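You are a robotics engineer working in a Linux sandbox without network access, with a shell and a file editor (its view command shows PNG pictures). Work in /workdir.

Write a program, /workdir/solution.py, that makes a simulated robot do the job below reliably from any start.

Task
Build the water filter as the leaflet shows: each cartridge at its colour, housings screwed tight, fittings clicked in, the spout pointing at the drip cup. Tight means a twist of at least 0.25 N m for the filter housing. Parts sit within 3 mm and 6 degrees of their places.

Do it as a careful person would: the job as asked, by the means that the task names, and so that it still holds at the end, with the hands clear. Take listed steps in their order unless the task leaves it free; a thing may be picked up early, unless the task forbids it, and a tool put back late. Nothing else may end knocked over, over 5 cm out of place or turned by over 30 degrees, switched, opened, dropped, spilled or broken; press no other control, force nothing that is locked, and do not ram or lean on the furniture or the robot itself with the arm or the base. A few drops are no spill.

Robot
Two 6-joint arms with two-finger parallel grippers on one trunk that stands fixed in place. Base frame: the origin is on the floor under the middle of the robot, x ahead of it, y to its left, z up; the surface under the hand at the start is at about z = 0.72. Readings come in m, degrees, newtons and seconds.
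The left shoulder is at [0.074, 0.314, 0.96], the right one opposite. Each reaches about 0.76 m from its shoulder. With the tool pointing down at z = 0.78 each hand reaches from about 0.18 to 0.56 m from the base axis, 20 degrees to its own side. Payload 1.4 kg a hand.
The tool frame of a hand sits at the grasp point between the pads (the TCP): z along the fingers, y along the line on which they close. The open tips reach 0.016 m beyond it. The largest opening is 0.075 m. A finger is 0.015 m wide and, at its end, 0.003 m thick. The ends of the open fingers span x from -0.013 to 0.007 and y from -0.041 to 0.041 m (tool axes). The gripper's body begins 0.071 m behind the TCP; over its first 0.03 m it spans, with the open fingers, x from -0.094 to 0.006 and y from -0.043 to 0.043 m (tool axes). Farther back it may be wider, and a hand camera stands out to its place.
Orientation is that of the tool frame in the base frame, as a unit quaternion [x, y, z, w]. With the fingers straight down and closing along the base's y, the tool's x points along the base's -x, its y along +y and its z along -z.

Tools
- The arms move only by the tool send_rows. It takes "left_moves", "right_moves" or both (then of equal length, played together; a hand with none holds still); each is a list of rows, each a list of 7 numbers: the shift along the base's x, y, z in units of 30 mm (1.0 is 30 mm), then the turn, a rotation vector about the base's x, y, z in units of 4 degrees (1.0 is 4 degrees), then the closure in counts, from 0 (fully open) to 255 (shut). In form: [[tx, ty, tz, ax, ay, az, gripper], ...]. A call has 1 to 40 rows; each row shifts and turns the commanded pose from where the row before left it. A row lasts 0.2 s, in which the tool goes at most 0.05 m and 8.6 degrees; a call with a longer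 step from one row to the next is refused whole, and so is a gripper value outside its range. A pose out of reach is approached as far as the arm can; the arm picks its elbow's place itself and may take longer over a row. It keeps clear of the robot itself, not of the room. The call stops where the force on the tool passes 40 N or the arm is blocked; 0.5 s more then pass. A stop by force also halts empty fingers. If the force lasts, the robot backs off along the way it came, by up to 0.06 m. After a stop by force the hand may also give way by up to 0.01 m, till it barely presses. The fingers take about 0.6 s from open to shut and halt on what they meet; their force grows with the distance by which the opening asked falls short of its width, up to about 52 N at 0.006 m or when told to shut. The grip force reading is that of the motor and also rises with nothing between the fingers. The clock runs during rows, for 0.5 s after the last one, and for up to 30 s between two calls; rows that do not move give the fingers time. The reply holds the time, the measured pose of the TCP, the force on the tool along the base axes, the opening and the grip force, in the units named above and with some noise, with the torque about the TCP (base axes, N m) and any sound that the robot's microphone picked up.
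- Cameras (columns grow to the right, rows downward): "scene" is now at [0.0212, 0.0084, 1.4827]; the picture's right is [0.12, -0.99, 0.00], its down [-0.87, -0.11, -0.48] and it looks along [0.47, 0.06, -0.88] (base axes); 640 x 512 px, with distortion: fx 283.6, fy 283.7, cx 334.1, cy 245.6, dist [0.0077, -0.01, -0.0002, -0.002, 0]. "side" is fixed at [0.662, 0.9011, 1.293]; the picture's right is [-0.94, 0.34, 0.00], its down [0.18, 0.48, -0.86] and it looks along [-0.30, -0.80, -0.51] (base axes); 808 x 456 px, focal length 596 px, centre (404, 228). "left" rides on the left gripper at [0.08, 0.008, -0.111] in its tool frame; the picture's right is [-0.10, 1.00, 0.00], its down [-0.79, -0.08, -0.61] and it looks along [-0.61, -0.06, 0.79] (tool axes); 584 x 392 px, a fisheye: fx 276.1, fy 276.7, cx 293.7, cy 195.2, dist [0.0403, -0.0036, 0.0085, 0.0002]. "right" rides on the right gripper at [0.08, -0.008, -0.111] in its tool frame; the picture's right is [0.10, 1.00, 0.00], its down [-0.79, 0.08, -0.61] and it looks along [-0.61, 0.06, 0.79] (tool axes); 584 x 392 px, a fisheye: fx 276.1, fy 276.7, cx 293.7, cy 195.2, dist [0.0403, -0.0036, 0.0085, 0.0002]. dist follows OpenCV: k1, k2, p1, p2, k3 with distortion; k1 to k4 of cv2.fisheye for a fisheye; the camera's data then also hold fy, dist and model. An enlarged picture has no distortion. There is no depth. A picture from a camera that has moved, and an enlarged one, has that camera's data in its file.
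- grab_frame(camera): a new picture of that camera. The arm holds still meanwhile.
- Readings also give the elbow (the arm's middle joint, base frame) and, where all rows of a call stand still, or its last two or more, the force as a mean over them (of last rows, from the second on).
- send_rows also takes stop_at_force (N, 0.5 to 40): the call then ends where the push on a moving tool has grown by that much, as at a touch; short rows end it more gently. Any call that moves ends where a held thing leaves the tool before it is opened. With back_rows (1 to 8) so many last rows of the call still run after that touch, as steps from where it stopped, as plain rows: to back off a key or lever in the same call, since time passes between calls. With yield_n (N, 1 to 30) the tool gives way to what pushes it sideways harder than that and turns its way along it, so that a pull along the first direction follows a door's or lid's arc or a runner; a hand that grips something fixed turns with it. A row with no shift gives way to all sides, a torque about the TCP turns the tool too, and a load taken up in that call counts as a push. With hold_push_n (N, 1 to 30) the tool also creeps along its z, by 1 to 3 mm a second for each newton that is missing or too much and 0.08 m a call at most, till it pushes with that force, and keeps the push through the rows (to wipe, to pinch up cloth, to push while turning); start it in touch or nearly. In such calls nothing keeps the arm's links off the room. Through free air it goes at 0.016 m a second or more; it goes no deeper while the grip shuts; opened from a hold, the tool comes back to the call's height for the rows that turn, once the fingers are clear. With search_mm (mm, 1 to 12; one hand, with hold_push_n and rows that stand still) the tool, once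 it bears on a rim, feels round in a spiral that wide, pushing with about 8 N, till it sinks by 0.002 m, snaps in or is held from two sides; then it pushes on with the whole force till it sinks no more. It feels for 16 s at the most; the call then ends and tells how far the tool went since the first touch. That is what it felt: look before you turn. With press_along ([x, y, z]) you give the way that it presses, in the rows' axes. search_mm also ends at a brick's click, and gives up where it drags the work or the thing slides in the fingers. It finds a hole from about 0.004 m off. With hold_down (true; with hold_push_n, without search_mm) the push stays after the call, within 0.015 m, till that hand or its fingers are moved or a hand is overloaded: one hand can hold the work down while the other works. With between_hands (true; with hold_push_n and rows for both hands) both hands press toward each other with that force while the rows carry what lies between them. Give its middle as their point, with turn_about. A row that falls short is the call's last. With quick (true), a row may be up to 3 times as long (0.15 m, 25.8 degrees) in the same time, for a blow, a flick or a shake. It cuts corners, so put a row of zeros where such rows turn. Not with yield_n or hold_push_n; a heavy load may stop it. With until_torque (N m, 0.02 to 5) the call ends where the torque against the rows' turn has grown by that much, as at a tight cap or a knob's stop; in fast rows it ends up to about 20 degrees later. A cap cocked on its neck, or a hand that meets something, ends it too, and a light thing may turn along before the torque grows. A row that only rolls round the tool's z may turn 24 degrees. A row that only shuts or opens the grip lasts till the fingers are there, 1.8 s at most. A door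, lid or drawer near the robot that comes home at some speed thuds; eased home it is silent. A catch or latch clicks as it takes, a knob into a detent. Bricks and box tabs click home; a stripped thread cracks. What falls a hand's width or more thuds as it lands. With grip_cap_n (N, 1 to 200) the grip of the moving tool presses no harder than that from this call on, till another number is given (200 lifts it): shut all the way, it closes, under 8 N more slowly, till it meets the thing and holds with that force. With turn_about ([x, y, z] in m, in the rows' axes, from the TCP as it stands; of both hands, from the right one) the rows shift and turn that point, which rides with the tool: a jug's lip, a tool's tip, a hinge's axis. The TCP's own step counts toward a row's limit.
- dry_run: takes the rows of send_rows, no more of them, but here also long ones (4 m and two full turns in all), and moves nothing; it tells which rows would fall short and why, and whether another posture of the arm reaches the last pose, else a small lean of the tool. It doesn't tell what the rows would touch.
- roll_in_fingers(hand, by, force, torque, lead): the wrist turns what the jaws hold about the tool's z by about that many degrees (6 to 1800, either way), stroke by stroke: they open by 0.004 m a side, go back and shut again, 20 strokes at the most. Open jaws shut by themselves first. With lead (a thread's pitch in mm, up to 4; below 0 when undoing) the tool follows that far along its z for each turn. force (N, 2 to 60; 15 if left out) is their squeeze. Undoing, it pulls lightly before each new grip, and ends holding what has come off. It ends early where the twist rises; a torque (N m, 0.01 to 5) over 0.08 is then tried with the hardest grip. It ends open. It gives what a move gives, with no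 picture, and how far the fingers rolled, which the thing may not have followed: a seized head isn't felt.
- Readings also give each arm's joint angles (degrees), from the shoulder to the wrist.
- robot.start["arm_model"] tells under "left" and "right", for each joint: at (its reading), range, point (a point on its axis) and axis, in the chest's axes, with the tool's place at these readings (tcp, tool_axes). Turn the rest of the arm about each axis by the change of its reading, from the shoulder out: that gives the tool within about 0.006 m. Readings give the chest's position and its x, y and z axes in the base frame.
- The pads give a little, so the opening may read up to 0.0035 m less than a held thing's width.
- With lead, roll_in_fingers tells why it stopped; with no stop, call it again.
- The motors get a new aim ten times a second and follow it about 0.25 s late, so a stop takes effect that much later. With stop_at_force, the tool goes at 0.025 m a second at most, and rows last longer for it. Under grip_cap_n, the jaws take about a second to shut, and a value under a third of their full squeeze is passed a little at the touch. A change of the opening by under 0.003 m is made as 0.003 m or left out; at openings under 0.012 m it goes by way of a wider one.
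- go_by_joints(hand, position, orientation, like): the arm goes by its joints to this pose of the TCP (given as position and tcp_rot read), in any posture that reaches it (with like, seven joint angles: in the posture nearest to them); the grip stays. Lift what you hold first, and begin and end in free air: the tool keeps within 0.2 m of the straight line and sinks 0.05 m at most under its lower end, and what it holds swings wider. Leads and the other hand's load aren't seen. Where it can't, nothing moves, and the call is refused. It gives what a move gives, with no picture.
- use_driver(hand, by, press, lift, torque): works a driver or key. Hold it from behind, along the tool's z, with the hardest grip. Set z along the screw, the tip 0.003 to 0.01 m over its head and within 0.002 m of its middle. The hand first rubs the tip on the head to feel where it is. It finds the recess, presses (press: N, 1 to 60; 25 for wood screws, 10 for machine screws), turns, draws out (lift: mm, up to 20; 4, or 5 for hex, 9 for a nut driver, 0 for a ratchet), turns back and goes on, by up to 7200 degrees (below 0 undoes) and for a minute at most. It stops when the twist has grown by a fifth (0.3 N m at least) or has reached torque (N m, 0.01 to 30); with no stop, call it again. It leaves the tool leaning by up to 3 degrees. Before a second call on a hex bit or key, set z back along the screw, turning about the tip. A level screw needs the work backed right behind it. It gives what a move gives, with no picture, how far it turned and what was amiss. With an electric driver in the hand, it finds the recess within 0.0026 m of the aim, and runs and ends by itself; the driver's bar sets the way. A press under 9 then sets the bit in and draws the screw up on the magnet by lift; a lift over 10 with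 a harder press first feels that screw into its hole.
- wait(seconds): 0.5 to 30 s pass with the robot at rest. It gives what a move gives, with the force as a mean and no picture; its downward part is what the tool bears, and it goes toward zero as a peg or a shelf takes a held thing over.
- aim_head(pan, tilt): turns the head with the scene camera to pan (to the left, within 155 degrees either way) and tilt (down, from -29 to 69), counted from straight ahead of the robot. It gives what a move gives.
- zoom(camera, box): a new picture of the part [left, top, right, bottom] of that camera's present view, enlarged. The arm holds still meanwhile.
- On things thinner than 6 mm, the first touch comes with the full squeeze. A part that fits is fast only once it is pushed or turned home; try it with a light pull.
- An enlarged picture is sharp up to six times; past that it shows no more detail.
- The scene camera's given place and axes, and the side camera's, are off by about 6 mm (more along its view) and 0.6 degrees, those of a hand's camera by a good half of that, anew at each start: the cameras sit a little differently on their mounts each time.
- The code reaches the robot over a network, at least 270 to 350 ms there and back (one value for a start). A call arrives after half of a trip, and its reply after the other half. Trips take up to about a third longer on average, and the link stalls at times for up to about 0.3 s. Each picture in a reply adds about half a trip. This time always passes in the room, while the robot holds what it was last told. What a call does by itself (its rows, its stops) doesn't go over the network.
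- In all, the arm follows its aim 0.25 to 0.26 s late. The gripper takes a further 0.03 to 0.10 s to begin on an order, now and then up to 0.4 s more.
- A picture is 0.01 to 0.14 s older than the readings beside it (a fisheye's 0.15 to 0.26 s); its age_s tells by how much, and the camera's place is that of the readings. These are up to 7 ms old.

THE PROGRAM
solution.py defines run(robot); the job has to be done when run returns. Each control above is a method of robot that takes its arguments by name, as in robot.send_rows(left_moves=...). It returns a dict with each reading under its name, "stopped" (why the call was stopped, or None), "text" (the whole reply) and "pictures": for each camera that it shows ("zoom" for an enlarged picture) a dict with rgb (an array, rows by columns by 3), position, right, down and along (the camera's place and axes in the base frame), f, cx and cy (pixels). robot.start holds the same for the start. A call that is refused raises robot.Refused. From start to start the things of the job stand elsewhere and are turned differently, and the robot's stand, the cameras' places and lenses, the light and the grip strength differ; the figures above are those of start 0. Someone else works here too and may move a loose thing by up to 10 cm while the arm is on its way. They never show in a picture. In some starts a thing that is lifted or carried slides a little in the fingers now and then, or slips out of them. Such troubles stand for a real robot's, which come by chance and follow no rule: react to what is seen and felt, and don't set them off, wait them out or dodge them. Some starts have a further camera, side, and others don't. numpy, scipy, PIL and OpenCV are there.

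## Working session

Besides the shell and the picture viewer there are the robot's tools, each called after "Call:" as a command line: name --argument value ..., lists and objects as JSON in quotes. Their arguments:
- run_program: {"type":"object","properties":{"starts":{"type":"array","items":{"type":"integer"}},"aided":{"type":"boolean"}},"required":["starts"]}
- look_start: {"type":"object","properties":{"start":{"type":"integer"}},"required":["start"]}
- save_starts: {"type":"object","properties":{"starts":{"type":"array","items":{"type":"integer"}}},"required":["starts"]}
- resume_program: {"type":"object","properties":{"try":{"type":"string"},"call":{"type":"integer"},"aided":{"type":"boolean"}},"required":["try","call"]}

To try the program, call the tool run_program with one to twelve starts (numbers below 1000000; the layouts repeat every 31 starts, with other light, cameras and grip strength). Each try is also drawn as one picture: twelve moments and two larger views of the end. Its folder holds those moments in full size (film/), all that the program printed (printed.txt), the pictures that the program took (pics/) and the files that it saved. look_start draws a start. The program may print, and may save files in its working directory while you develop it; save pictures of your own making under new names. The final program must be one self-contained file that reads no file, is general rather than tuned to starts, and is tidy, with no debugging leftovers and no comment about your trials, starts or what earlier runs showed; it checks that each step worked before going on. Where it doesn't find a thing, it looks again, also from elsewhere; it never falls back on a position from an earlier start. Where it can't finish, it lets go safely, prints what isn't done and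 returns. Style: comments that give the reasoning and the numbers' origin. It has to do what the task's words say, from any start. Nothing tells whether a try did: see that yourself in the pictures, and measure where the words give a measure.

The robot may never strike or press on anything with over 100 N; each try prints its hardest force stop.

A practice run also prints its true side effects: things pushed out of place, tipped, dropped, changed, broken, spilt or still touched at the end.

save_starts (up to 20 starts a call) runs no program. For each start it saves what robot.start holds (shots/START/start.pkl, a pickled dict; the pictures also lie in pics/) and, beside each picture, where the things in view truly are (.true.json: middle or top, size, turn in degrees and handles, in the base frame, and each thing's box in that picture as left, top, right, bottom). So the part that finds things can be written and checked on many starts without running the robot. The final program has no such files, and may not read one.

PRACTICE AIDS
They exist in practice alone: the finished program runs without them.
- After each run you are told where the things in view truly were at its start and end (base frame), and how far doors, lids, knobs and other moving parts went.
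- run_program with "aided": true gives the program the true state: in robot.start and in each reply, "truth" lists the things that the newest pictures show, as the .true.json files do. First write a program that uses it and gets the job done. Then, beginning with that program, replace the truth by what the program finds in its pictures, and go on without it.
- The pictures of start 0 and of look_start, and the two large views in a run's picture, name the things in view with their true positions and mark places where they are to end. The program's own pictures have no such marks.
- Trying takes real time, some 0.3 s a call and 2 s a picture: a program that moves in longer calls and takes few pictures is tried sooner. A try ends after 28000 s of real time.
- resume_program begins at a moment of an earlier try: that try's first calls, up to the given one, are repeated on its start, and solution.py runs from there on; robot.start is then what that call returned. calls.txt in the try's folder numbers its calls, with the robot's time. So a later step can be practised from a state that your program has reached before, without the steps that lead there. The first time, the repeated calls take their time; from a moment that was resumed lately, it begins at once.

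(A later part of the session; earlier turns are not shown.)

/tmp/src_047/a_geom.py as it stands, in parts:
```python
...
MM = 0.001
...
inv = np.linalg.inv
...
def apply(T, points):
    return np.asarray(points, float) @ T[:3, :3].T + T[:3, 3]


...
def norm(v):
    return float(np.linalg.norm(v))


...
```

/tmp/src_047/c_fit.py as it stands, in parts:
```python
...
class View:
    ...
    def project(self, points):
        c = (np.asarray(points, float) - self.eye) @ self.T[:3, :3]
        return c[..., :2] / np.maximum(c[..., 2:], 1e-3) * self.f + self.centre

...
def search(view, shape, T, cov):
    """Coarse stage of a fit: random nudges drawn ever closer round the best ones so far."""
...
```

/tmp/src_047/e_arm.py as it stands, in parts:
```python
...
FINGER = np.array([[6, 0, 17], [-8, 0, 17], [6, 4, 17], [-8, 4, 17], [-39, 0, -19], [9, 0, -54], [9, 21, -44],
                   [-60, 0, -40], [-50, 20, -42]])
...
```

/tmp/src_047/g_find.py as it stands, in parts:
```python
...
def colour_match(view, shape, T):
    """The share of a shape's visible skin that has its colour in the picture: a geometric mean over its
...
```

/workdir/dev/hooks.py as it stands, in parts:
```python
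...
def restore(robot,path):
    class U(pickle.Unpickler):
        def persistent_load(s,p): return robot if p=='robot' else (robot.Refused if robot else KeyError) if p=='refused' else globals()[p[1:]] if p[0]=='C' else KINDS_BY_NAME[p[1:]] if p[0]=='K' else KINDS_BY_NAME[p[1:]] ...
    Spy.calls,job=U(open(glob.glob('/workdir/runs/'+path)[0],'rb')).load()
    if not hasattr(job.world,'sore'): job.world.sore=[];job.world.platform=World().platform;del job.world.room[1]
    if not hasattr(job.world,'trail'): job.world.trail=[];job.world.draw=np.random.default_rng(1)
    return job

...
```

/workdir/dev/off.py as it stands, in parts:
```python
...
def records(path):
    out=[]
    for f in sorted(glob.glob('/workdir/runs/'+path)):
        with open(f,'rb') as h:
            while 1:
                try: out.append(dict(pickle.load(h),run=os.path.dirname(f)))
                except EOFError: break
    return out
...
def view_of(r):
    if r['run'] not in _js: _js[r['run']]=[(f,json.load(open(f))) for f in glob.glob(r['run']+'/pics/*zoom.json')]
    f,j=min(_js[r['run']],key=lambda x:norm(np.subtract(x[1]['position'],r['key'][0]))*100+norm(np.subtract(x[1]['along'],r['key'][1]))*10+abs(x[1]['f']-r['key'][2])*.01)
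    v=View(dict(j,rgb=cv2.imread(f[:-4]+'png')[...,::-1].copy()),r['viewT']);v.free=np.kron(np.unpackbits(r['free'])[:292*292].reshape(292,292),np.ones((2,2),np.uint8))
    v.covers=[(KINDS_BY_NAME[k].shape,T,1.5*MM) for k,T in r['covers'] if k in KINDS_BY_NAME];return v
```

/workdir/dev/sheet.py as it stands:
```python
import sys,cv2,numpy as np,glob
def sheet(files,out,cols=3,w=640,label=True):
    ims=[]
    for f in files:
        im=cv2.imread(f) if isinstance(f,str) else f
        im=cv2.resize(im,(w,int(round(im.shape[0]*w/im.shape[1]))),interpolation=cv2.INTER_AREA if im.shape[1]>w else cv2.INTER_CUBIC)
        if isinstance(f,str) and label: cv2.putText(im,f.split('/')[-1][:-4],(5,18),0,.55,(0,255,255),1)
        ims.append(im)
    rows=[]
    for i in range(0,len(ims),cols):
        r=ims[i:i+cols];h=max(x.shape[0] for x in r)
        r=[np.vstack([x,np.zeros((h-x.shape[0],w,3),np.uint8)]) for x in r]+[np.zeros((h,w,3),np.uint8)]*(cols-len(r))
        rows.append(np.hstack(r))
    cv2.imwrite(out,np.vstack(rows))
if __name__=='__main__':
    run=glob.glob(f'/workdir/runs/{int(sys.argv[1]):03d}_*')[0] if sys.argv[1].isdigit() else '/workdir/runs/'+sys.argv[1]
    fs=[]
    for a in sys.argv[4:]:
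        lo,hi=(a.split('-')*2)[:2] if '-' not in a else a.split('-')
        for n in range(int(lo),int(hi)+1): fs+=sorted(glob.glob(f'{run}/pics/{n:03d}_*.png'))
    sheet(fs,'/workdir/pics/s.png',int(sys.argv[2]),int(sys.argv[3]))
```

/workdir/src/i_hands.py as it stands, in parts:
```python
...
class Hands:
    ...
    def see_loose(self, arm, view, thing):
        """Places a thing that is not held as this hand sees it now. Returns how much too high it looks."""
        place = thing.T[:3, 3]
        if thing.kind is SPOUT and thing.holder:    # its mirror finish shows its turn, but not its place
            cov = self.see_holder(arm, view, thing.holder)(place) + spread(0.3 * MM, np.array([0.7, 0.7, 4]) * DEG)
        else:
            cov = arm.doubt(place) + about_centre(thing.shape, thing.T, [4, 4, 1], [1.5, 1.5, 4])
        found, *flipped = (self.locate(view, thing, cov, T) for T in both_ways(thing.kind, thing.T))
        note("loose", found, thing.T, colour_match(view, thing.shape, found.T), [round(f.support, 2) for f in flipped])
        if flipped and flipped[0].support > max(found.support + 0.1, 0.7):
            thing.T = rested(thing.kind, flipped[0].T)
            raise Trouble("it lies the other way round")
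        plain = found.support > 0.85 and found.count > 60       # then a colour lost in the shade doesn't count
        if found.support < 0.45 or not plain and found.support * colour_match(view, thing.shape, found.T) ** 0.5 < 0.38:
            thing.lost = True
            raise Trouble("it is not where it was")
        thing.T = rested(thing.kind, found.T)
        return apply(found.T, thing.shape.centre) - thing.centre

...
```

View /workdir/pics/s.png

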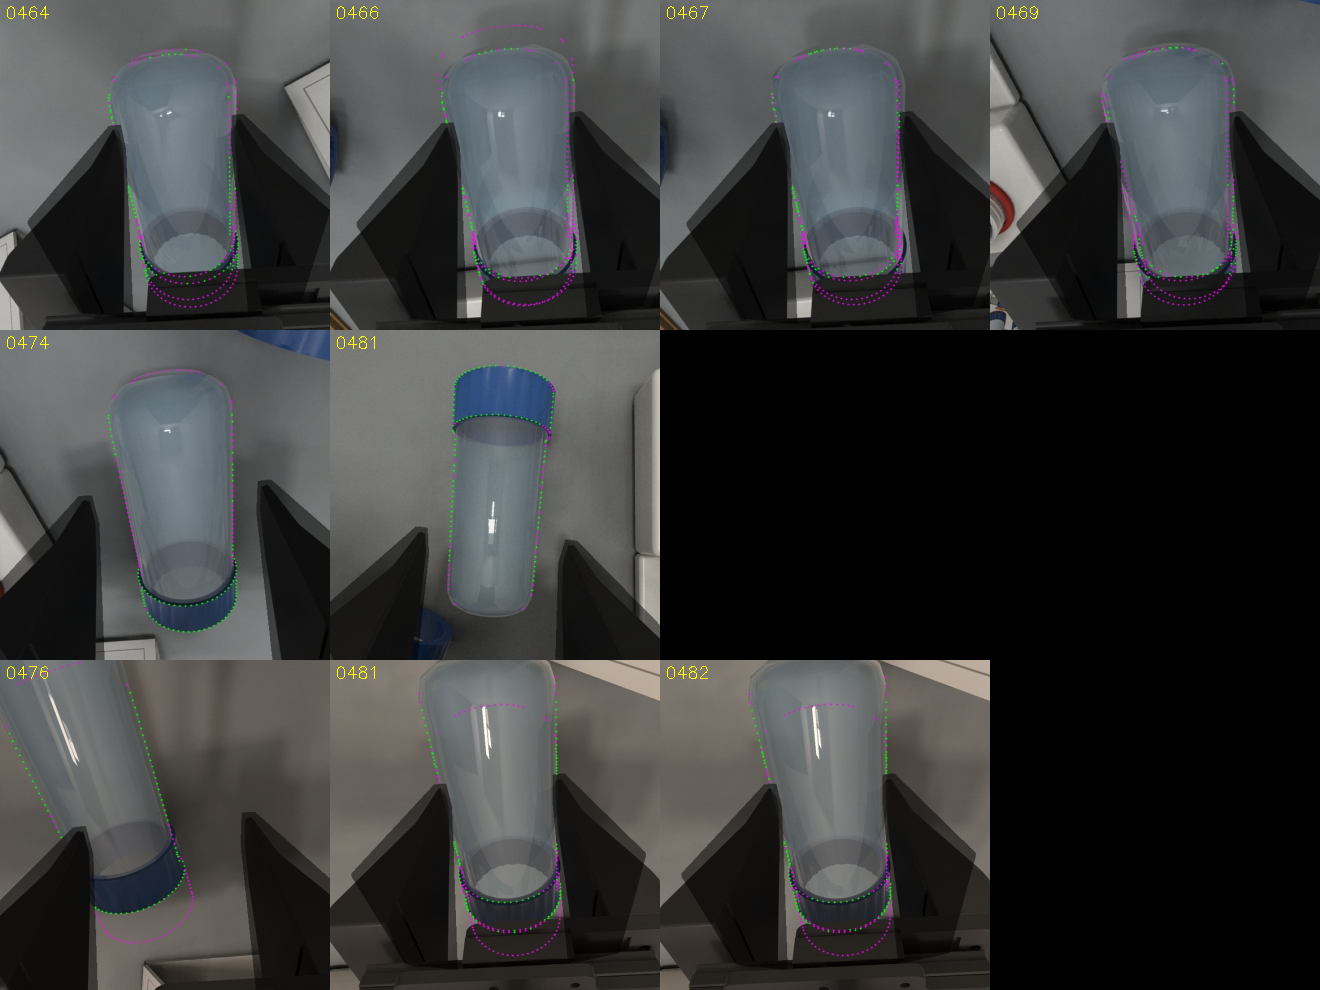

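```bash
cd /workdir && cat src/e_arm.py | grep -v '^$'
```

```text
from d_shapes import *
# ----------------------------------------------------------------------------------------------
# One arm: its calibration, its camera and its motion
# ----------------------------------------------------------------------------------------------
OPEN = 0.075
SHUT = 1 * MM       # under this opening there is nothing between the fingers
SPARE = 14 * MM     # the fingers come and go this much wider than the thing
ROW = np.repeat([30 * MM, 4 * DEG], 3)      # the units of a row
# Corners of a finger (tool frame, mm, y from its pad), to blank it out of pictures.
FINGER = np.array([[6, 0, 17], [-8, 0, 17], [6, 4, 17], [-8, 4, 17], [-39, 0, -19], [9, 0, -54], [9, 21, -44],
                   [-60, 0, -40], [-50, 20, -42]])
# How far a joint's aim must lead it before it moves; the shoulder's grows with the weight on it.
DEAD_BAND = np.array([0.22, 0.45, 0.55, 0.55, 0.5, 0.45]) * DEG
DEAD_BAND_PER_NM = np.array([0, 0.05, 0.02, 0, 0, 0]) * DEG
QUIET = np.array([1, -1, 1, -1, -1, 1])     # joints that swing this way together hardly move the tool
STIFFNESS = np.array([80, 80, 80, 20, 10, 10.0])    # N m for a radian of lead
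DOWN = -np.eye(6)[2]                        # a push of 1 N, as a force and a torque
# What the readings miss, with the size to expect: joint offsets, sag per N m, gear play, the place
# of the arm's foot, and the place of the hand on the wrist.
OFFSET, SAG, PLAY, FOOT, WRIST = (slice(6 * k, 6 * k + 6) for k in range(5))
ERROR_MEAN = np.r_[np.zeros(6), [0, .05, .03, .25, .3, .05], [.2, .05, .03, .04, .09, .05], np.zeros(12)] * DEG
ERROR_SIZE = np.r_[np.array([1, .7, 1, 2, 2, 2, .01, .04, .15, .25, .3, .2] + [.04] * 6) * DEG,
                   [4 * MM] * 3, [.7 * DEG] * 3, [.7 * MM] * 3, [.3 * DEG] * 3]
class Trouble(Exception):
    """A step did not work. The hands are emptied, lost things are looked for, and it is tried again."""
def camera_pose(picture):
    axes = np.array([picture["right"], picture["down"], picture["along"]]).T
    return pose(Rotation.from_matrix(axes).as_matrix(), picture["position"])
def about(point, origin):
    """Matrix that restates a nudge about `origin` as a nudge about `point`."""
    M = np.eye(6)
    M[:3, 3:] = -skew(point - origin)
    return M
class Arm:
    """Poses are true ones in the room unless they are called nominal; q are the motors' angles."""
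    def __init__(self, robot, hand):
        self.robot, self.hand = robot, hand
        start = robot.start
        model = start["arm_model"][hand]
        tool = pose(Rotation.from_matrix(np.array(model["tool_axes"]).T).as_matrix(),
                    np.add(model["tcp"], start["chest position"]))
        self.lens = {k: start["pictures"][hand][k] for k in ("f", "fy", "cx", "cy", "dist")}
        self.frame = np.array(start["pictures"][hand]["rgb"].shape[1::-1])
        self.nominal_mount = inv(tool) @ camera_pose(start["pictures"][hand])
        self.mount = self.nominal_mount         # the camera in the tool frame
        self.error, self.error_cov = ERROR_MEAN.copy(), np.diag(ERROR_SIZE ** 2)
        self.aim = backward(hand, tool)
        self.closure = 0.0
        self.side = np.zeros(6)         # the side of its play that each gear rests on
        self.q = self.aim
        # The lead that holds the arm in place: six steady parts, and the weight in the hand (N).
        self.bias, self.bias_cov = np.zeros(7), np.diag(np.r_[[0.15 * DEG] * 6, 0] ** 2)
        self.clicked = False        # whether a catch has been heard since the last thing was taken
        self.held, self.in_hand = None, np.eye(4)       # the thing in the fingers, in the tool frame
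        self.width = OPEN - SPARE                       # how wide it is there
        self.read(start)
    # ---- what the readings say
    def read(self, reply):
        """Takes in a reply. The joint readings are coarse, so the tool's pose refines them."""
        hand, s = self.hand, SIDE[self.hand]
        a = reply[hand + "_joint angles"]
        q = np.array([-s * a[0], a[1], a[3] - 90, a[4], s * (a[5] - 90), -s * a[6]]) * DEG
        T = pose(Rotation.from_quat(reply[hand + "_tcp_rot"]).as_matrix(), reply[hand + "_position"])
        weights = 1 / np.r_[[0.1 * MM] * 3, [0.06 * DEG] * 3, [0.04 * DEG] * 6]
        rows = np.vstack([jacobian(hand, q, T[:3, 3]), np.eye(6)]) * weights[:, None]
        q += np.linalg.lstsq(rows, np.r_[difference(T, forward(hand, q)), np.zeros(6)] * weights)[0]
        self.side = np.clip(self.side - (q - self.q) / (0.25 * DEG), -1, 1)
        self.q, self.angles = q, a
        self.clicked |= any(sound in str(reply.get("heard")) for sound in ("snap", "click"))
        self.force = np.array(reply[hand + "_force"])
        self.torque = np.array(reply[hand + "_ft_torque"])
        self.opening = reply[hand + "_opening"]
        self.squeeze = reply[hand + "_finger_force"]
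    def slack(self, q, side):
        """How far each link stands from its motor."""
        e = self.error
        return e[OFFSET] + e[SAG] * weight_torques(self.hand, q) + e[PLAY] * side
    @property
    def foot(self):
        there = pose(None, waist(self.hand))
        return nudged(there, self.error[FOOT]) @ inv(there)
    @property
    def wrist(self):
        return nudged(np.eye(4), self.error[WRIST])
    def tcp_at(self, q, side=0):
        return self.foot @ forward(self.hand, q + self.slack(q, side)) @ self.wrist
    @property
    def tcp(self):
        return self.tcp_at(self.q, self.side)
    def links_for(self, T):
        return backward(self.hand, inv(self.foot) @ T @ inv(self.wrist))
    @property
    def usual_slack(self):
        return self.slack(np.array([0, 20, 0, 50, 0, 0]) * DEG, 0)
    def joints_for(self, T):
        """Motor angles for a stack of poses, good to a few tenths of a degree."""
        return self.links_for(T) - self.usual_slack
    def exact_joints_for(self, T, side=0):
        links = self.links_for(T)
        return links - self.slack(links - self.error[OFFSET], side)
    def error_jacobian(self, q, side, point):
        """Nudge about a point that each error gives to what the hand sees."""
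        links = q + self.slack(q, side)
        J = jacobian(self.hand, links, apply(inv(self.foot), point))
        T = self.foot @ forward(self.hand, links)
        return np.hstack([J, J * weight_torques(self.hand, q), J * side, about(point, waist(self.hand)),
                          about(point, T[:3, 3]) @ np.kron(np.eye(2), T[:3, :3])])
    def doubt(self, point):
        """Covariance of where this hand's camera sees a thing at a point."""
        J = self.error_jacobian(self.q, self.side, point)
        M = about(point, self.tcp[:3, 3])
        return J @ self.error_cov @ J.T + M @ spread(0.5 * MM, 0.15 * DEG) @ M.T
    # ---- the camera
    def window(self, points):
        """The box of the fisheye picture whose enlargement covers the points."""
        c = apply(inv(self.tcp @ self.mount), points)
        xy = np.clip(c[:, :2] / np.maximum(c[:, 2:], 0.02), -1.7, 1.7)
        low, high = xy.min(0), xy.max(0)
        middle, half = (low + high) / 2, max((high - low).max() / 2, 0.18)
        lens = self.lens
        K = np.array([[lens["f"], 0, lens["cx"]], [0, lens["fy"], lens["cy"]], [0, 0, 1]])
        dist = np.array(lens["dist"], float)
        # The enlargement is the square round the undistorted box, so a flat box sets it. One that
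        # is held back by the picture's edge is widened until the square takes everything in.
        for _ in range(12):
            ends = cv2.fisheye.distortPoints(np.array([[middle - [half, 0], middle + [half, 0]]]), K, dist)[0]
            left, right = np.clip(ends[:, 0], [0, 40], [self.frame[0] - 40, self.frame[0]])
            row = np.clip(ends[:, 1].mean(), 10, self.frame[1] - 10)
            got = cv2.fisheye.undistortPoints(np.array([[[left, row], [right, row]]]), K, dist)[0]
            if got[:, 1].mean() - (got[1, 0] - got[0, 0]) / 2 < low[1] + 0.02:
                break
            half *= 1.1
        return [float(v) for v in (left, row - 10, right, row + 10)]
    def shoot(self, points):
        """An enlarged picture that takes in the points."""
        picture = self.robot.zoom(camera=self.hand, box=self.window(points))["pictures"]["zoom"]
        q = backward(self.hand, camera_pose(picture) @ inv(self.nominal_mount))
        view = View(picture, self.tcp_at(q, self.side) @ self.mount)
        view.q, view.side = q, self.side
        for k in (1, -1):
            corners = (FINGER * [1, k, 1] + Y * k * self.opening / 2 / MM) * MM
            pixels = view.project(apply(view.T @ inv(self.mount), corners))
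            cv2.fillConvexPoly(view.free, cv2.convexHull(pixels.astype(np.int32)), 0)
        view.free = cv2.erode(view.free, np.ones((7, 7), np.uint8))
        return view
    def find_fingers(self):
        """Where the camera sits on the hand, from a picture of the open fingers."""
        view = self.shoot(apply(self.tcp, [[0, -.065, -.03], [0, .065, -.03], [0, 0, .025]]))
        view.free[:] = 1
        tcp = view.T @ inv(self.nominal_mount)
        M = about(tcp[:3, 3], view.eye)
        found = fit(view, finger_shape(self.opening), tcp, M @ spread(3.5 * MM, 0.4 * DEG) @ M.T)
        if found.support > 0.75:
            self.mount = inv(found.T) @ view.T
        return found.support > 0.75
    # ---- motion
    def agree(self):
        """Rows are steps from the pose last commanded, which is not reported, and is unknown at the start
        and after a stop of either arm. A move by joints to where the arm stands makes it known."""
        self.aim, T = self.q, forward(self.hand, self.q)
        with suppress(self.robot.Refused):
            self.read(self.robot.go_by_joints(hand=self.hand, position=T[:3, 3].tolist(), like=list(self.angles),
                                              orientation=Rotation.from_matrix(T[:3, :3]).as_quat().tolist()))
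    def send(self, aims, **options):
        """Sends the motors through a list of aims. Returns why it stopped early, if it did."""
        if not np.all(np.isfinite(aims)):
            raise Trouble("the pose is out of reach")
        path = [self.aim]
        for aim in np.clip(aims, LOW - DEG, HIGH + DEG):
            step = difference(forward(self.hand, aim), forward(self.hand, path[-1]))
            parts = int(max(norm(step[:3]) / 0.048, norm(step[3:]) / (8.2 * DEG))) + 1
            path += list(np.linspace(path[-1], aim, parts + 1)[1:])
        for first in range(0, len(path) - 1, 40):
            part = np.array(path[first:first + 41])
            T = forward(self.hand, part)
            rows = [[*(difference(b, a) / ROW).tolist(), self.closure] for a, b in zip(T, T[1:])]
            reply = self.robot.send_rows(**{self.hand + "_moves": rows}, **options)
            self.read(reply)
            self.aim = part[-1]
            if self.held and "left the tool" in str(reply["stopped"]):
                self.drop()
            if reply["stopped"] or "out of reach" in reply["text"]:
                self.agree()
                return reply["stopped"] or "the pose is out of reach"
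        return None
    def paced(self, corners, speed):
        """Aims along a joint path that starts and ends gently, at most `speed` (m/s) fast."""
        corners = np.array([self.aim] + list(corners))
        fine = np.concatenate([np.linspace(a, b, 12, endpoint=False) for a, b in zip(corners, corners[1:])]
                              + [corners[-1:]])
        T = forward(self.hand, fine)
        shift = np.linalg.norm(np.diff(T[:, :3, 3], axis=0), axis=1)
        turn = Rotation.from_matrix(T[1:, :3, :3] @ T[:-1, :3, :3].transpose(0, 2, 1)).magnitude()
        # A row lasts 0.2 s and may go 0.05 m and 8.6 degrees.
        rows = np.r_[0, np.cumsum(np.maximum(shift / (0.2 * speed), turn / min(7 * DEG, speed * 0.75)) + 1e-9)]
        steps = np.ones(int(np.ceil(rows[-1])) + (2 if rows[-1] > 2 else 0))
        if len(steps) > 4:
            steps[[0, 1, -2, -1]] = 0.33, 0.67, 0.67, 0.33
        marks = np.cumsum(steps) / steps.sum() * rows[-1]
        return np.stack([np.interp(marks, rows, fine[:, j]) for j in range(6)], 1)
    def dead_band(self, q):
        return DEAD_BAND + DEAD_BAND_PER_NM * np.abs(weight_torques(self.hand, q))
    def lead_for(self, q, wrench, point=None):
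        """The lead with which the joints exert a force and a torque at a point (the TCP if none)."""
        point = forward(self.hand, q)[:3, 3] if point is None else point
        return jacobian(self.hand, q, point).T @ wrench / STIFFNESS
    def bias_rows(self, q):
        return np.column_stack([np.eye(6), self.lead_for(q, -DOWN)])
    def follow(self, corners, speed=0.18, **options):
        """Goes through joint angles, each aim led by the friction that its joint has to overcome."""
        aims, before = [], self.q
        lead = self.aim - self.q - self.bias_rows(before) @ self.bias
        for q in corners:
            way = q - before
            lead = lead + (np.sign(way) * self.dead_band(q) - lead) * np.clip(np.abs(way) / (0.15 * DEG), 0, 1)
            aims += [p + lead + self.bias_rows(p) @ self.bias for p in ([q] if aims else [before, q])]
            before = q
        return self.send(self.paced(aims, speed), **options)
    def shake(self, path, **options):
        """Goes through poses, one a row, while the aims swing across the dead band and then die away.
        Friction would stop the tool up to 8 mm short; shaken, it lands within 1 mm, and a part that
        is held slips into its hole from about 2 mm off."""
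        joints = [self.exact_joints_for(T) for T in path]
        sizes = [2.5] * len(joints) + [2, 1.6, 1.3, 1, 0.5, 0]
        joints += joints[-1:] * 6
        swing = self.dead_band(self.q) * QUIET
        stopped = self.send([q + self.bias_rows(q) @ self.bias + swing * size * (-1) ** (len(sizes) - k)
                             for k, (q, size) in enumerate(zip(joints, sizes))], **options)
        self.side = np.zeros(6)
        return stopped
    def ease_to(self, T, pace=4 * MM):
        """A shaken move along a straight line, by `pace` a row."""
        start = self.tcp
        d = difference(T, start)
        n = int(np.clip(max(norm(d[:3]) / pace, norm(d[3:]) / (2 * DEG)), 2, 30))
        return self.shake([nudged(start, d * min(k / n, 1)) for k in range(1, n + 3)])
    def land(self, T):
        """Eases to a pose in free air and learns the bias from where that ends (a Kalman step)."""
        stopped = self.ease_to(T)
        H, P = self.bias_rows(self.q), self.bias_cov + np.diag(np.r_[[0.05 * DEG] * 6, 0] ** 2)
        gain = P @ H.T @ inv(H @ P @ H.T + np.eye(6) * (0.12 * DEG) ** 2)
        miss = self.exact_joints_for(T) - self.q
        bias = self.bias + gain @ miss
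        if not stopped and np.abs(miss).max() < 2 * DEG and np.abs(bias[:6]).max() < 0.9 * DEG:  # more is a touch
            self.bias, self.bias_cov = bias, P - gain @ H @ P
        return stopped
    def exert(self, wrench, point):
        """Bears on what the hand holds with a force and a torque at a point of the tool frame. The
        joints are shaken, so that friction neither takes it up nor shows in the readings."""
        aim = self.q + self.bias_rows(self.q) @ self.bias
        aim += self.lead_for(self.q, wrench, apply(forward(self.hand, self.q), point))
        swing = self.dead_band(self.q) * QUIET
        return self.send([aim + size * swing for size in (1.5, -1.5, 1.3, -1.1, 0.9, -0.5, 0, 0, 0)])
    def relax(self):
        return self.send([self.q + self.bias_rows(self.q) @ self.bias] * 2)
    def hold(self, thing):
        """Notes that a thing is in the fingers now, or none."""
        self.held = thing
        self.bias[6], self.bias_cov[6], self.bias_cov[:, 6] = 0, 0, 0
        if thing:
            self.in_hand, self.clicked = inv(self.tcp) @ thing.T, False
            self.bias[6] = thing.kind.weight
            self.bias_cov[6, 6] = (0.1 + 0.5 * thing.kind.weight) ** 2
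    def drop(self):
        """Notes that the held thing has gone from the fingers, somewhere below them."""
        self.held.T, self.held.lost = self.tcp @ self.in_hand, True
        self.hold(None)
    def grip(self, width, **options):
        """Asks for an opening and waits for the fingers."""
        self.closure = float(np.clip(255 * (1 - width / OPEN), 0, 255))
        return self.send([self.aim], **options)
def calibrate(arm, sightings, base, base_free):
    """Fits the arm's errors so that all its sightings of the base agree. Returns the base's pose,
    which is fitted along (flat on the table) if it is free."""
    flat = -np.eye(6)[:, [0, 1, 5]] * base_free
    for _ in range(4):
        total = np.diag(np.r_[ERROR_SIZE, 0.1, 0.1, 0.5] ** -2.0)
        pull = np.r_[(ERROR_MEAN - arm.error) / ERROR_SIZE ** 2, np.zeros(3)]
        for q, side, seen, cov in sightings:
            tcp = arm.tcp_at(q, side)
            miss = difference(tcp @ arm.mount @ seen, base)
            J = np.hstack([arm.error_jacobian(q, side, base[:3, 3]), flat])
            M = about(base[:3, 3], tcp[:3, 3])
            weight = inv(cov + M @ spread(0.4 * MM, 0.1 * DEG) @ M.T)
            total += J.T @ weight @ J
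            pull -= J.T @ weight @ miss
        step = np.linalg.solve(total, pull)
        arm.error = arm.error + step[:-3]
        base = nudged(base, -flat @ step[-3:])
    arm.error_cov = inv(total)[:-3, :-3]
    return base
```

```bash
cd /workdir && cat > dev/x48.py <<'E'
import sys;sys.path[:0]=['/workdir/dev']
from off import *
np.set_printoptions(precision=1,suppress=True,linewidth=200)
ims=[]
for run,call,ck in (('047_start44',466,'0454'),('047_start116',481,'0472')):
    job=restore(None,run+'/ck/'+ck+'.pkl');arm=job.arms['left']
    r=[r for r in records(run+'/fits.pkl') if r['call']==call][0];v=view_of(r);tcp=v.T@inv(arm.mount)
    im=(255*(v.rgb[...,::-1]/255.)**.5).astype(np.uint8).copy()
    for x,col in ((6,(0,0,255)),(0,(0,255,0)),(-6,(255,0,0))):
        for y in range(-40,41,10):
            u=v.project(apply(tcp,np.array([[x,y,-71]])*MM))[0];cv2.circle(im,tuple(u.astype(int).tolist()),2,col,-1)
    ims.append(im)
cv2.imwrite('pics/s.png',np.hstack(ims))
E
python3 dev/x48.py
```

```text
(no output)
```

View /workdir/pics/s.png

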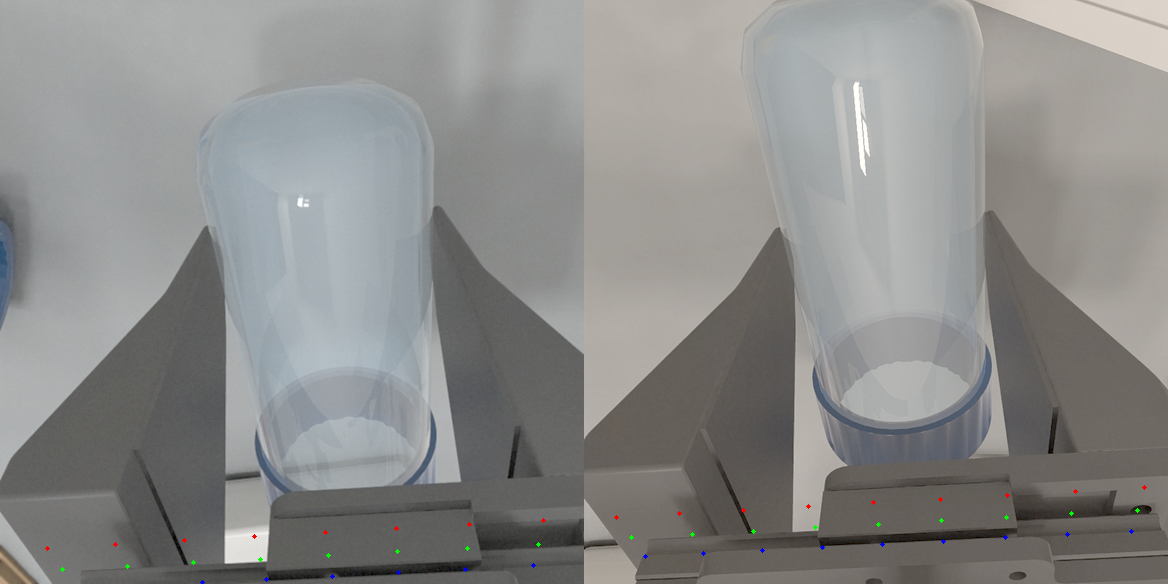

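```bash
cd /workdir && ./e <<'E'
sub('e','''# Corners of a finger (tool frame, mm, y from its pad), to blank it out of pictures.
''','''# Corners of a finger (tool frame, mm, y from its pad) and of the slide behind it, to blank them out of pictures.
SLIDE = np.array([[x, y, -71] for x in (16, -60) for y in (-60, 60)])
''')
sub('e','''        for k in (1, -1):
            corners = (FINGER * [1, k, 1] + Y * k * self.opening / 2 / MM) * MM
            pixels = view.project(apply(view.T @ inv(self.mount), corners))
''','''        finger = FINGER * MM + Y * self.opening / 2
        for corners in (finger, finger * [1, -1, 1], SLIDE * MM):
            pixels = view.project(apply(view.T @ inv(self.mount), corners))
''')
sub('i','''        plain = found.support > 0.85 and found.count > 60       # then a colour lost in the shade doesn't count
        if found.support < 0.45 or not plain and found.support * colour_match(view, thing.shape, found.T) ** 0.5 < 0.38:
''','''        plain = found.support > 0.85 and found.count > 60       # then neither shade nor a long way counts
        score = found.support * colour_match(view, thing.shape, found.T) ** 0.5
        way = norm(apply(found.T, thing.shape.centre) - thing.centre)
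        if not plain and (found.support < 0.45 or score < 0.38 or way > 16 * MM):
''')
E
grep -h " loose " runs/04[67]_start*/notes.txt | python3 -c "
import sys,re,numpy as np
for l in sys.stdin:
    m=re.search(r'loose sup (\S+) n (\d+) sh \S+ \[(.*?)\]',l)
    if m:
        d=np.array(m[3].split(),float)
        if np.linalg.norm(d[:3])>12: print(l.strip()[:110])
"; for r in 047_start102:432:445 047_start109:285:298 047_start35:480:492; do IFS=: read a b c <<<$r; ./n $a $b $c 'find |among|land|base' | cut -c1-120; done
```

```text
#1397 2813s loose sup 0.11 n 137 sh 0.94 [ 23.45 -28.32   0.22   0.35  -0.25   4.44] 0.33 []
#335 715s loose sup 1.06 n 135 sh 0.89 [19.   18.76  0.67  0.17  0.08  6.12] 0.88 []
#255 550s loose sup 0.98 n 44 sh 0.47 [-47.75  17.07  -0.47  -0.23  -0.     0.03] 0.91 []
#310 656s loose sup 0.32 n 126 sh 1.00 [-16.38 -16.69  -0.47  -1.04  -2.04  12.9 ] 0.27 []
#706 1664s loose sup 0.90 n 113 sh 1.00 [-12.53  -1.69   1.73  -0.09   0.07   0.75] 0.24 [0.85]
#440 1002s loose sup 0.07 n 137 sh 0.87 [ 28.7  -11.97   5.06   0.76  -1.39  -2.93] 0.01 []
#293 588s loose sup 0.36 n 120 sh 0.78 [19.56 40.5   6.11 -0.79 -1.43 -9.97] 0.33 []
#476 1108s loose sup 0.65 n 131 sh 0.85 [-24.54  18.23   3.04  -1.28   0.11   7.99] 0.51 []
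#486 1086s loose sup 0.19 n 167 sh 0.87 [ 49.08 -16.85   8.81  -1.54   3.04   5.82] 0.55 []
#560 1301s loose sup 0.83 n 172 sh 0.93 [10.79  8.28  1.12  0.35  0.1   0.08] 0.84 []
#597 1377s loose sup 1.05 n 115 sh 0.80 [-11.89 -35.42   2.32  -0.87  -1.61   2.88] 0.91 []
#435 seated housing 0.62 141 [-0.9 -0.9 2.4] [1.8 3.4] -0.05
#435 CHECKPOINT install housing 88 cpu 110
#435 stops housing 62 4.8 34 63
#435 target False [0.4 0.4 0.8] 11 17
#435 PLAN housing 0.64 left 39 18
#440 loose 0.07 n 137 [28.7 -12 5.1 0.8 -1.4 -2.9] 0.01 []
#440 TROUBLE advance it is not where it was
#444 stops housing 84 5.29 51 85
#444 target False [0.4 0.3 0.8] 10 17
#444 PLAN housing 0.99 left 57 20
#288 seated spacer disc 0.96 72 [0.2 1.1 -1.4] [-0.7 -3.3] -0.06
#288 CHECKPOINT install housing -88 cpu 123
#288 target True [0.4 0 0.8] 33 18
#288 PLAN housing 1.11 left 32 35
#293 loose 0.36 n 120 [19.6 40.5 6.1 -0.8 -1.4 -10] 0.33 []
#293 TROUBLE advance it is not where it was
#297 target True [0.4 0.1 0.8] 24 17
#297 PLAN housing 1.32 left 31 1
#482 seated housing 0.74 154 [-1.1 -0.5 0.8] [3.2 0.9] -0.03
#482 CHECKPOINT install housing -88 cpu 131
#482 stops housing 96 4.81 20 97
#482 target False [0.3 0.2 0.8] 8 19
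#482 PLAN housing 0.7 left 52 35
#486 loose 0.19 n 167 [49.1 -16.9 8.8 -1.5 3 5.8] 0.55 []
#486 TROUBLE advance it is not where it was
#490 stops housing 99 5.79 99 100
#490 target False [0.3 0.4 0.8] 4 19
#490 PLAN housing 1.52 left 52 34
```

```bash
cd /workdir && for r in runs/047_start*; do echo -n "$r: "; grep "seated spout" $r/notes.txt | tail -1 | cut -c1-110; done; for r in runs/047_start*; do echo -n "$r: "; grep "seated knob" $r/notes.txt | tail -1 | cut -c1-110; done; grep -h "tighten" runs/047_start*/notes.txt | awk '{print $4,$5,$6,$7,$NF}' | sort | awk '{printf "%s; ", $NF} END{print ""}'; grep -h "tighten" runs/047_start*/notes.txt | grep -vc "stopped"; ls runs/047_start102 runs/047_start102/film
```

```text
runs/047_start102: #736 1771s seated spout 0.87 198 [ 0.31  0.26 -0.1 ] [ 0.29 -0.53] -0.37
runs/047_start109: #784 1811s seated spout 0.88 187 [ 0.89  0.04 -1.81] [0.17 0.24] -1.15
runs/047_start116: #782 1878s seated spout 1.07 188 [1.46 0.05 0.23] [-5.02 -0.39] -0.18
runs/047_start136: #762 1715s seated spout 0.85 191 [ 0.38  0.26 -1.89] [-1.26  1.6 ] -0.74
runs/047_start31: #752 1770s seated spout 1.09 201 [-1.04 -0.05  1.69] [-1.45 -0.43] 0.9
runs/047_start33: #772 1838s seated spout 1.0 172 [ -2.01  -0.04 -16.82] [-2.81 -0.49] 3.05
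runs/047_start35: #760 1783s seated spout 1.03 203 [-1.09 -0.03  1.91] [-1.37 -0.32] 2.14
runs/047_start37: #769 1865s seated spout 1.02 186 [ 0.09  0.15 -0.18] [-1.14 -0.47] 1.41
runs/047_start38: #847 2041s seated spout 1.0 196 [ 1.    0.25 -0.37] [-2.71 -0.41] 1.22
runs/047_start41: runs/047_start44: #872 2100s seated spout 1.04 176 [0.48 0.02 0.19] [-2.62 -0.41] 1.14
runs/047_start60: #818 1856s seated spout 0.92 185 [-0.55  0.02 -2.18] [-3.47 -0.34] 1.0
runs/047_start102: #662 1601s seated knob 0.94 53 [ 2.53  0.45 -0.17] [-0.95 -0.42] -0.0
runs/047_start109: #664 1534s seated knob 0.89 71 [-1.4  -0.17  0.58] [-0.39 -0.46] -0.0
runs/047_start116: #757 1815s seated knob 0.9 60 [-1.35  0.44 -7.75] [-0.11  0.24] 0.0
runs/047_start136: #673 1490s seated knob 0.86 83 [ 1.24  1.16 -3.  ] [2.14 1.56] -0.03
runs/047_start31: #724 1696s seated knob 0.96 69 [ 0.11  0.07 -0.67] [ 0.53 -1.85] 0.01
runs/047_start33: #740 1764s seated knob 0.97 69 [ 0.48 -0.03 -4.46] [ 1.31 -1.71] 0.02
runs/047_start35: #731 1717s seated knob 0.93 69 [ 0.59 -0.87 -3.52] [ 2.1  -2.25] 0.04
runs/047_start37: #742 1797s seated knob 0.81 54 [ 2.41 -1.02 -0.65] [-0.29 -0.01] 0.0
runs/047_start38: #820 1980s seated knob 0.83 60 [ 0.79 -0.42 -5.27] [-2.14  0.79] 0.02
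runs/047_start41: runs/047_start44: #846 2042s seated knob 0.96 71 [-0.77  0.93 -3.73] [ 0.95 -2.08] 0.02
runs/047_start60: #791 1798s seated knob 0.93 54 [ 2.02 -1.1  -0.7 ] [ 1.04 -0.63] 0.01
12.33; 12.71; 12.72; 12.87; 12.88; 12.95; 12.95; 12.96; 13.06; 2.51; 3.26; -0.0; 0.06; 0.07; 0.08; 0.09; 0.23; 0.24; -0.03; 0.06; 0.06; 0.33; 0.4; 0.94; 0.03; 0.05; 0.05; 0.08; 0.08; 0.12; 0.18; 0.9; 0.05; 0.07; 0.09; 0.11; 0.11; 0.45; 1.08; 1.1; 0.06; 0.25; 0.94; 2.09; 0.82; 
9
runs/047_start102:
calls.txt
ck
film
film.png
fits
fits.pkl
moves.pkl
notes.txt
pics
printed.txt
solution.py
survey_0085.pkl

runs/047_start102/film:
00_0s.png
01_44s.png
02_103s.png
03_182s.png
04_262s.png
05_422s.png
06_584s.png
07_906s.png
08_1064s.png
09_1248s.png
10_1540s.png
11_1775s.png
```

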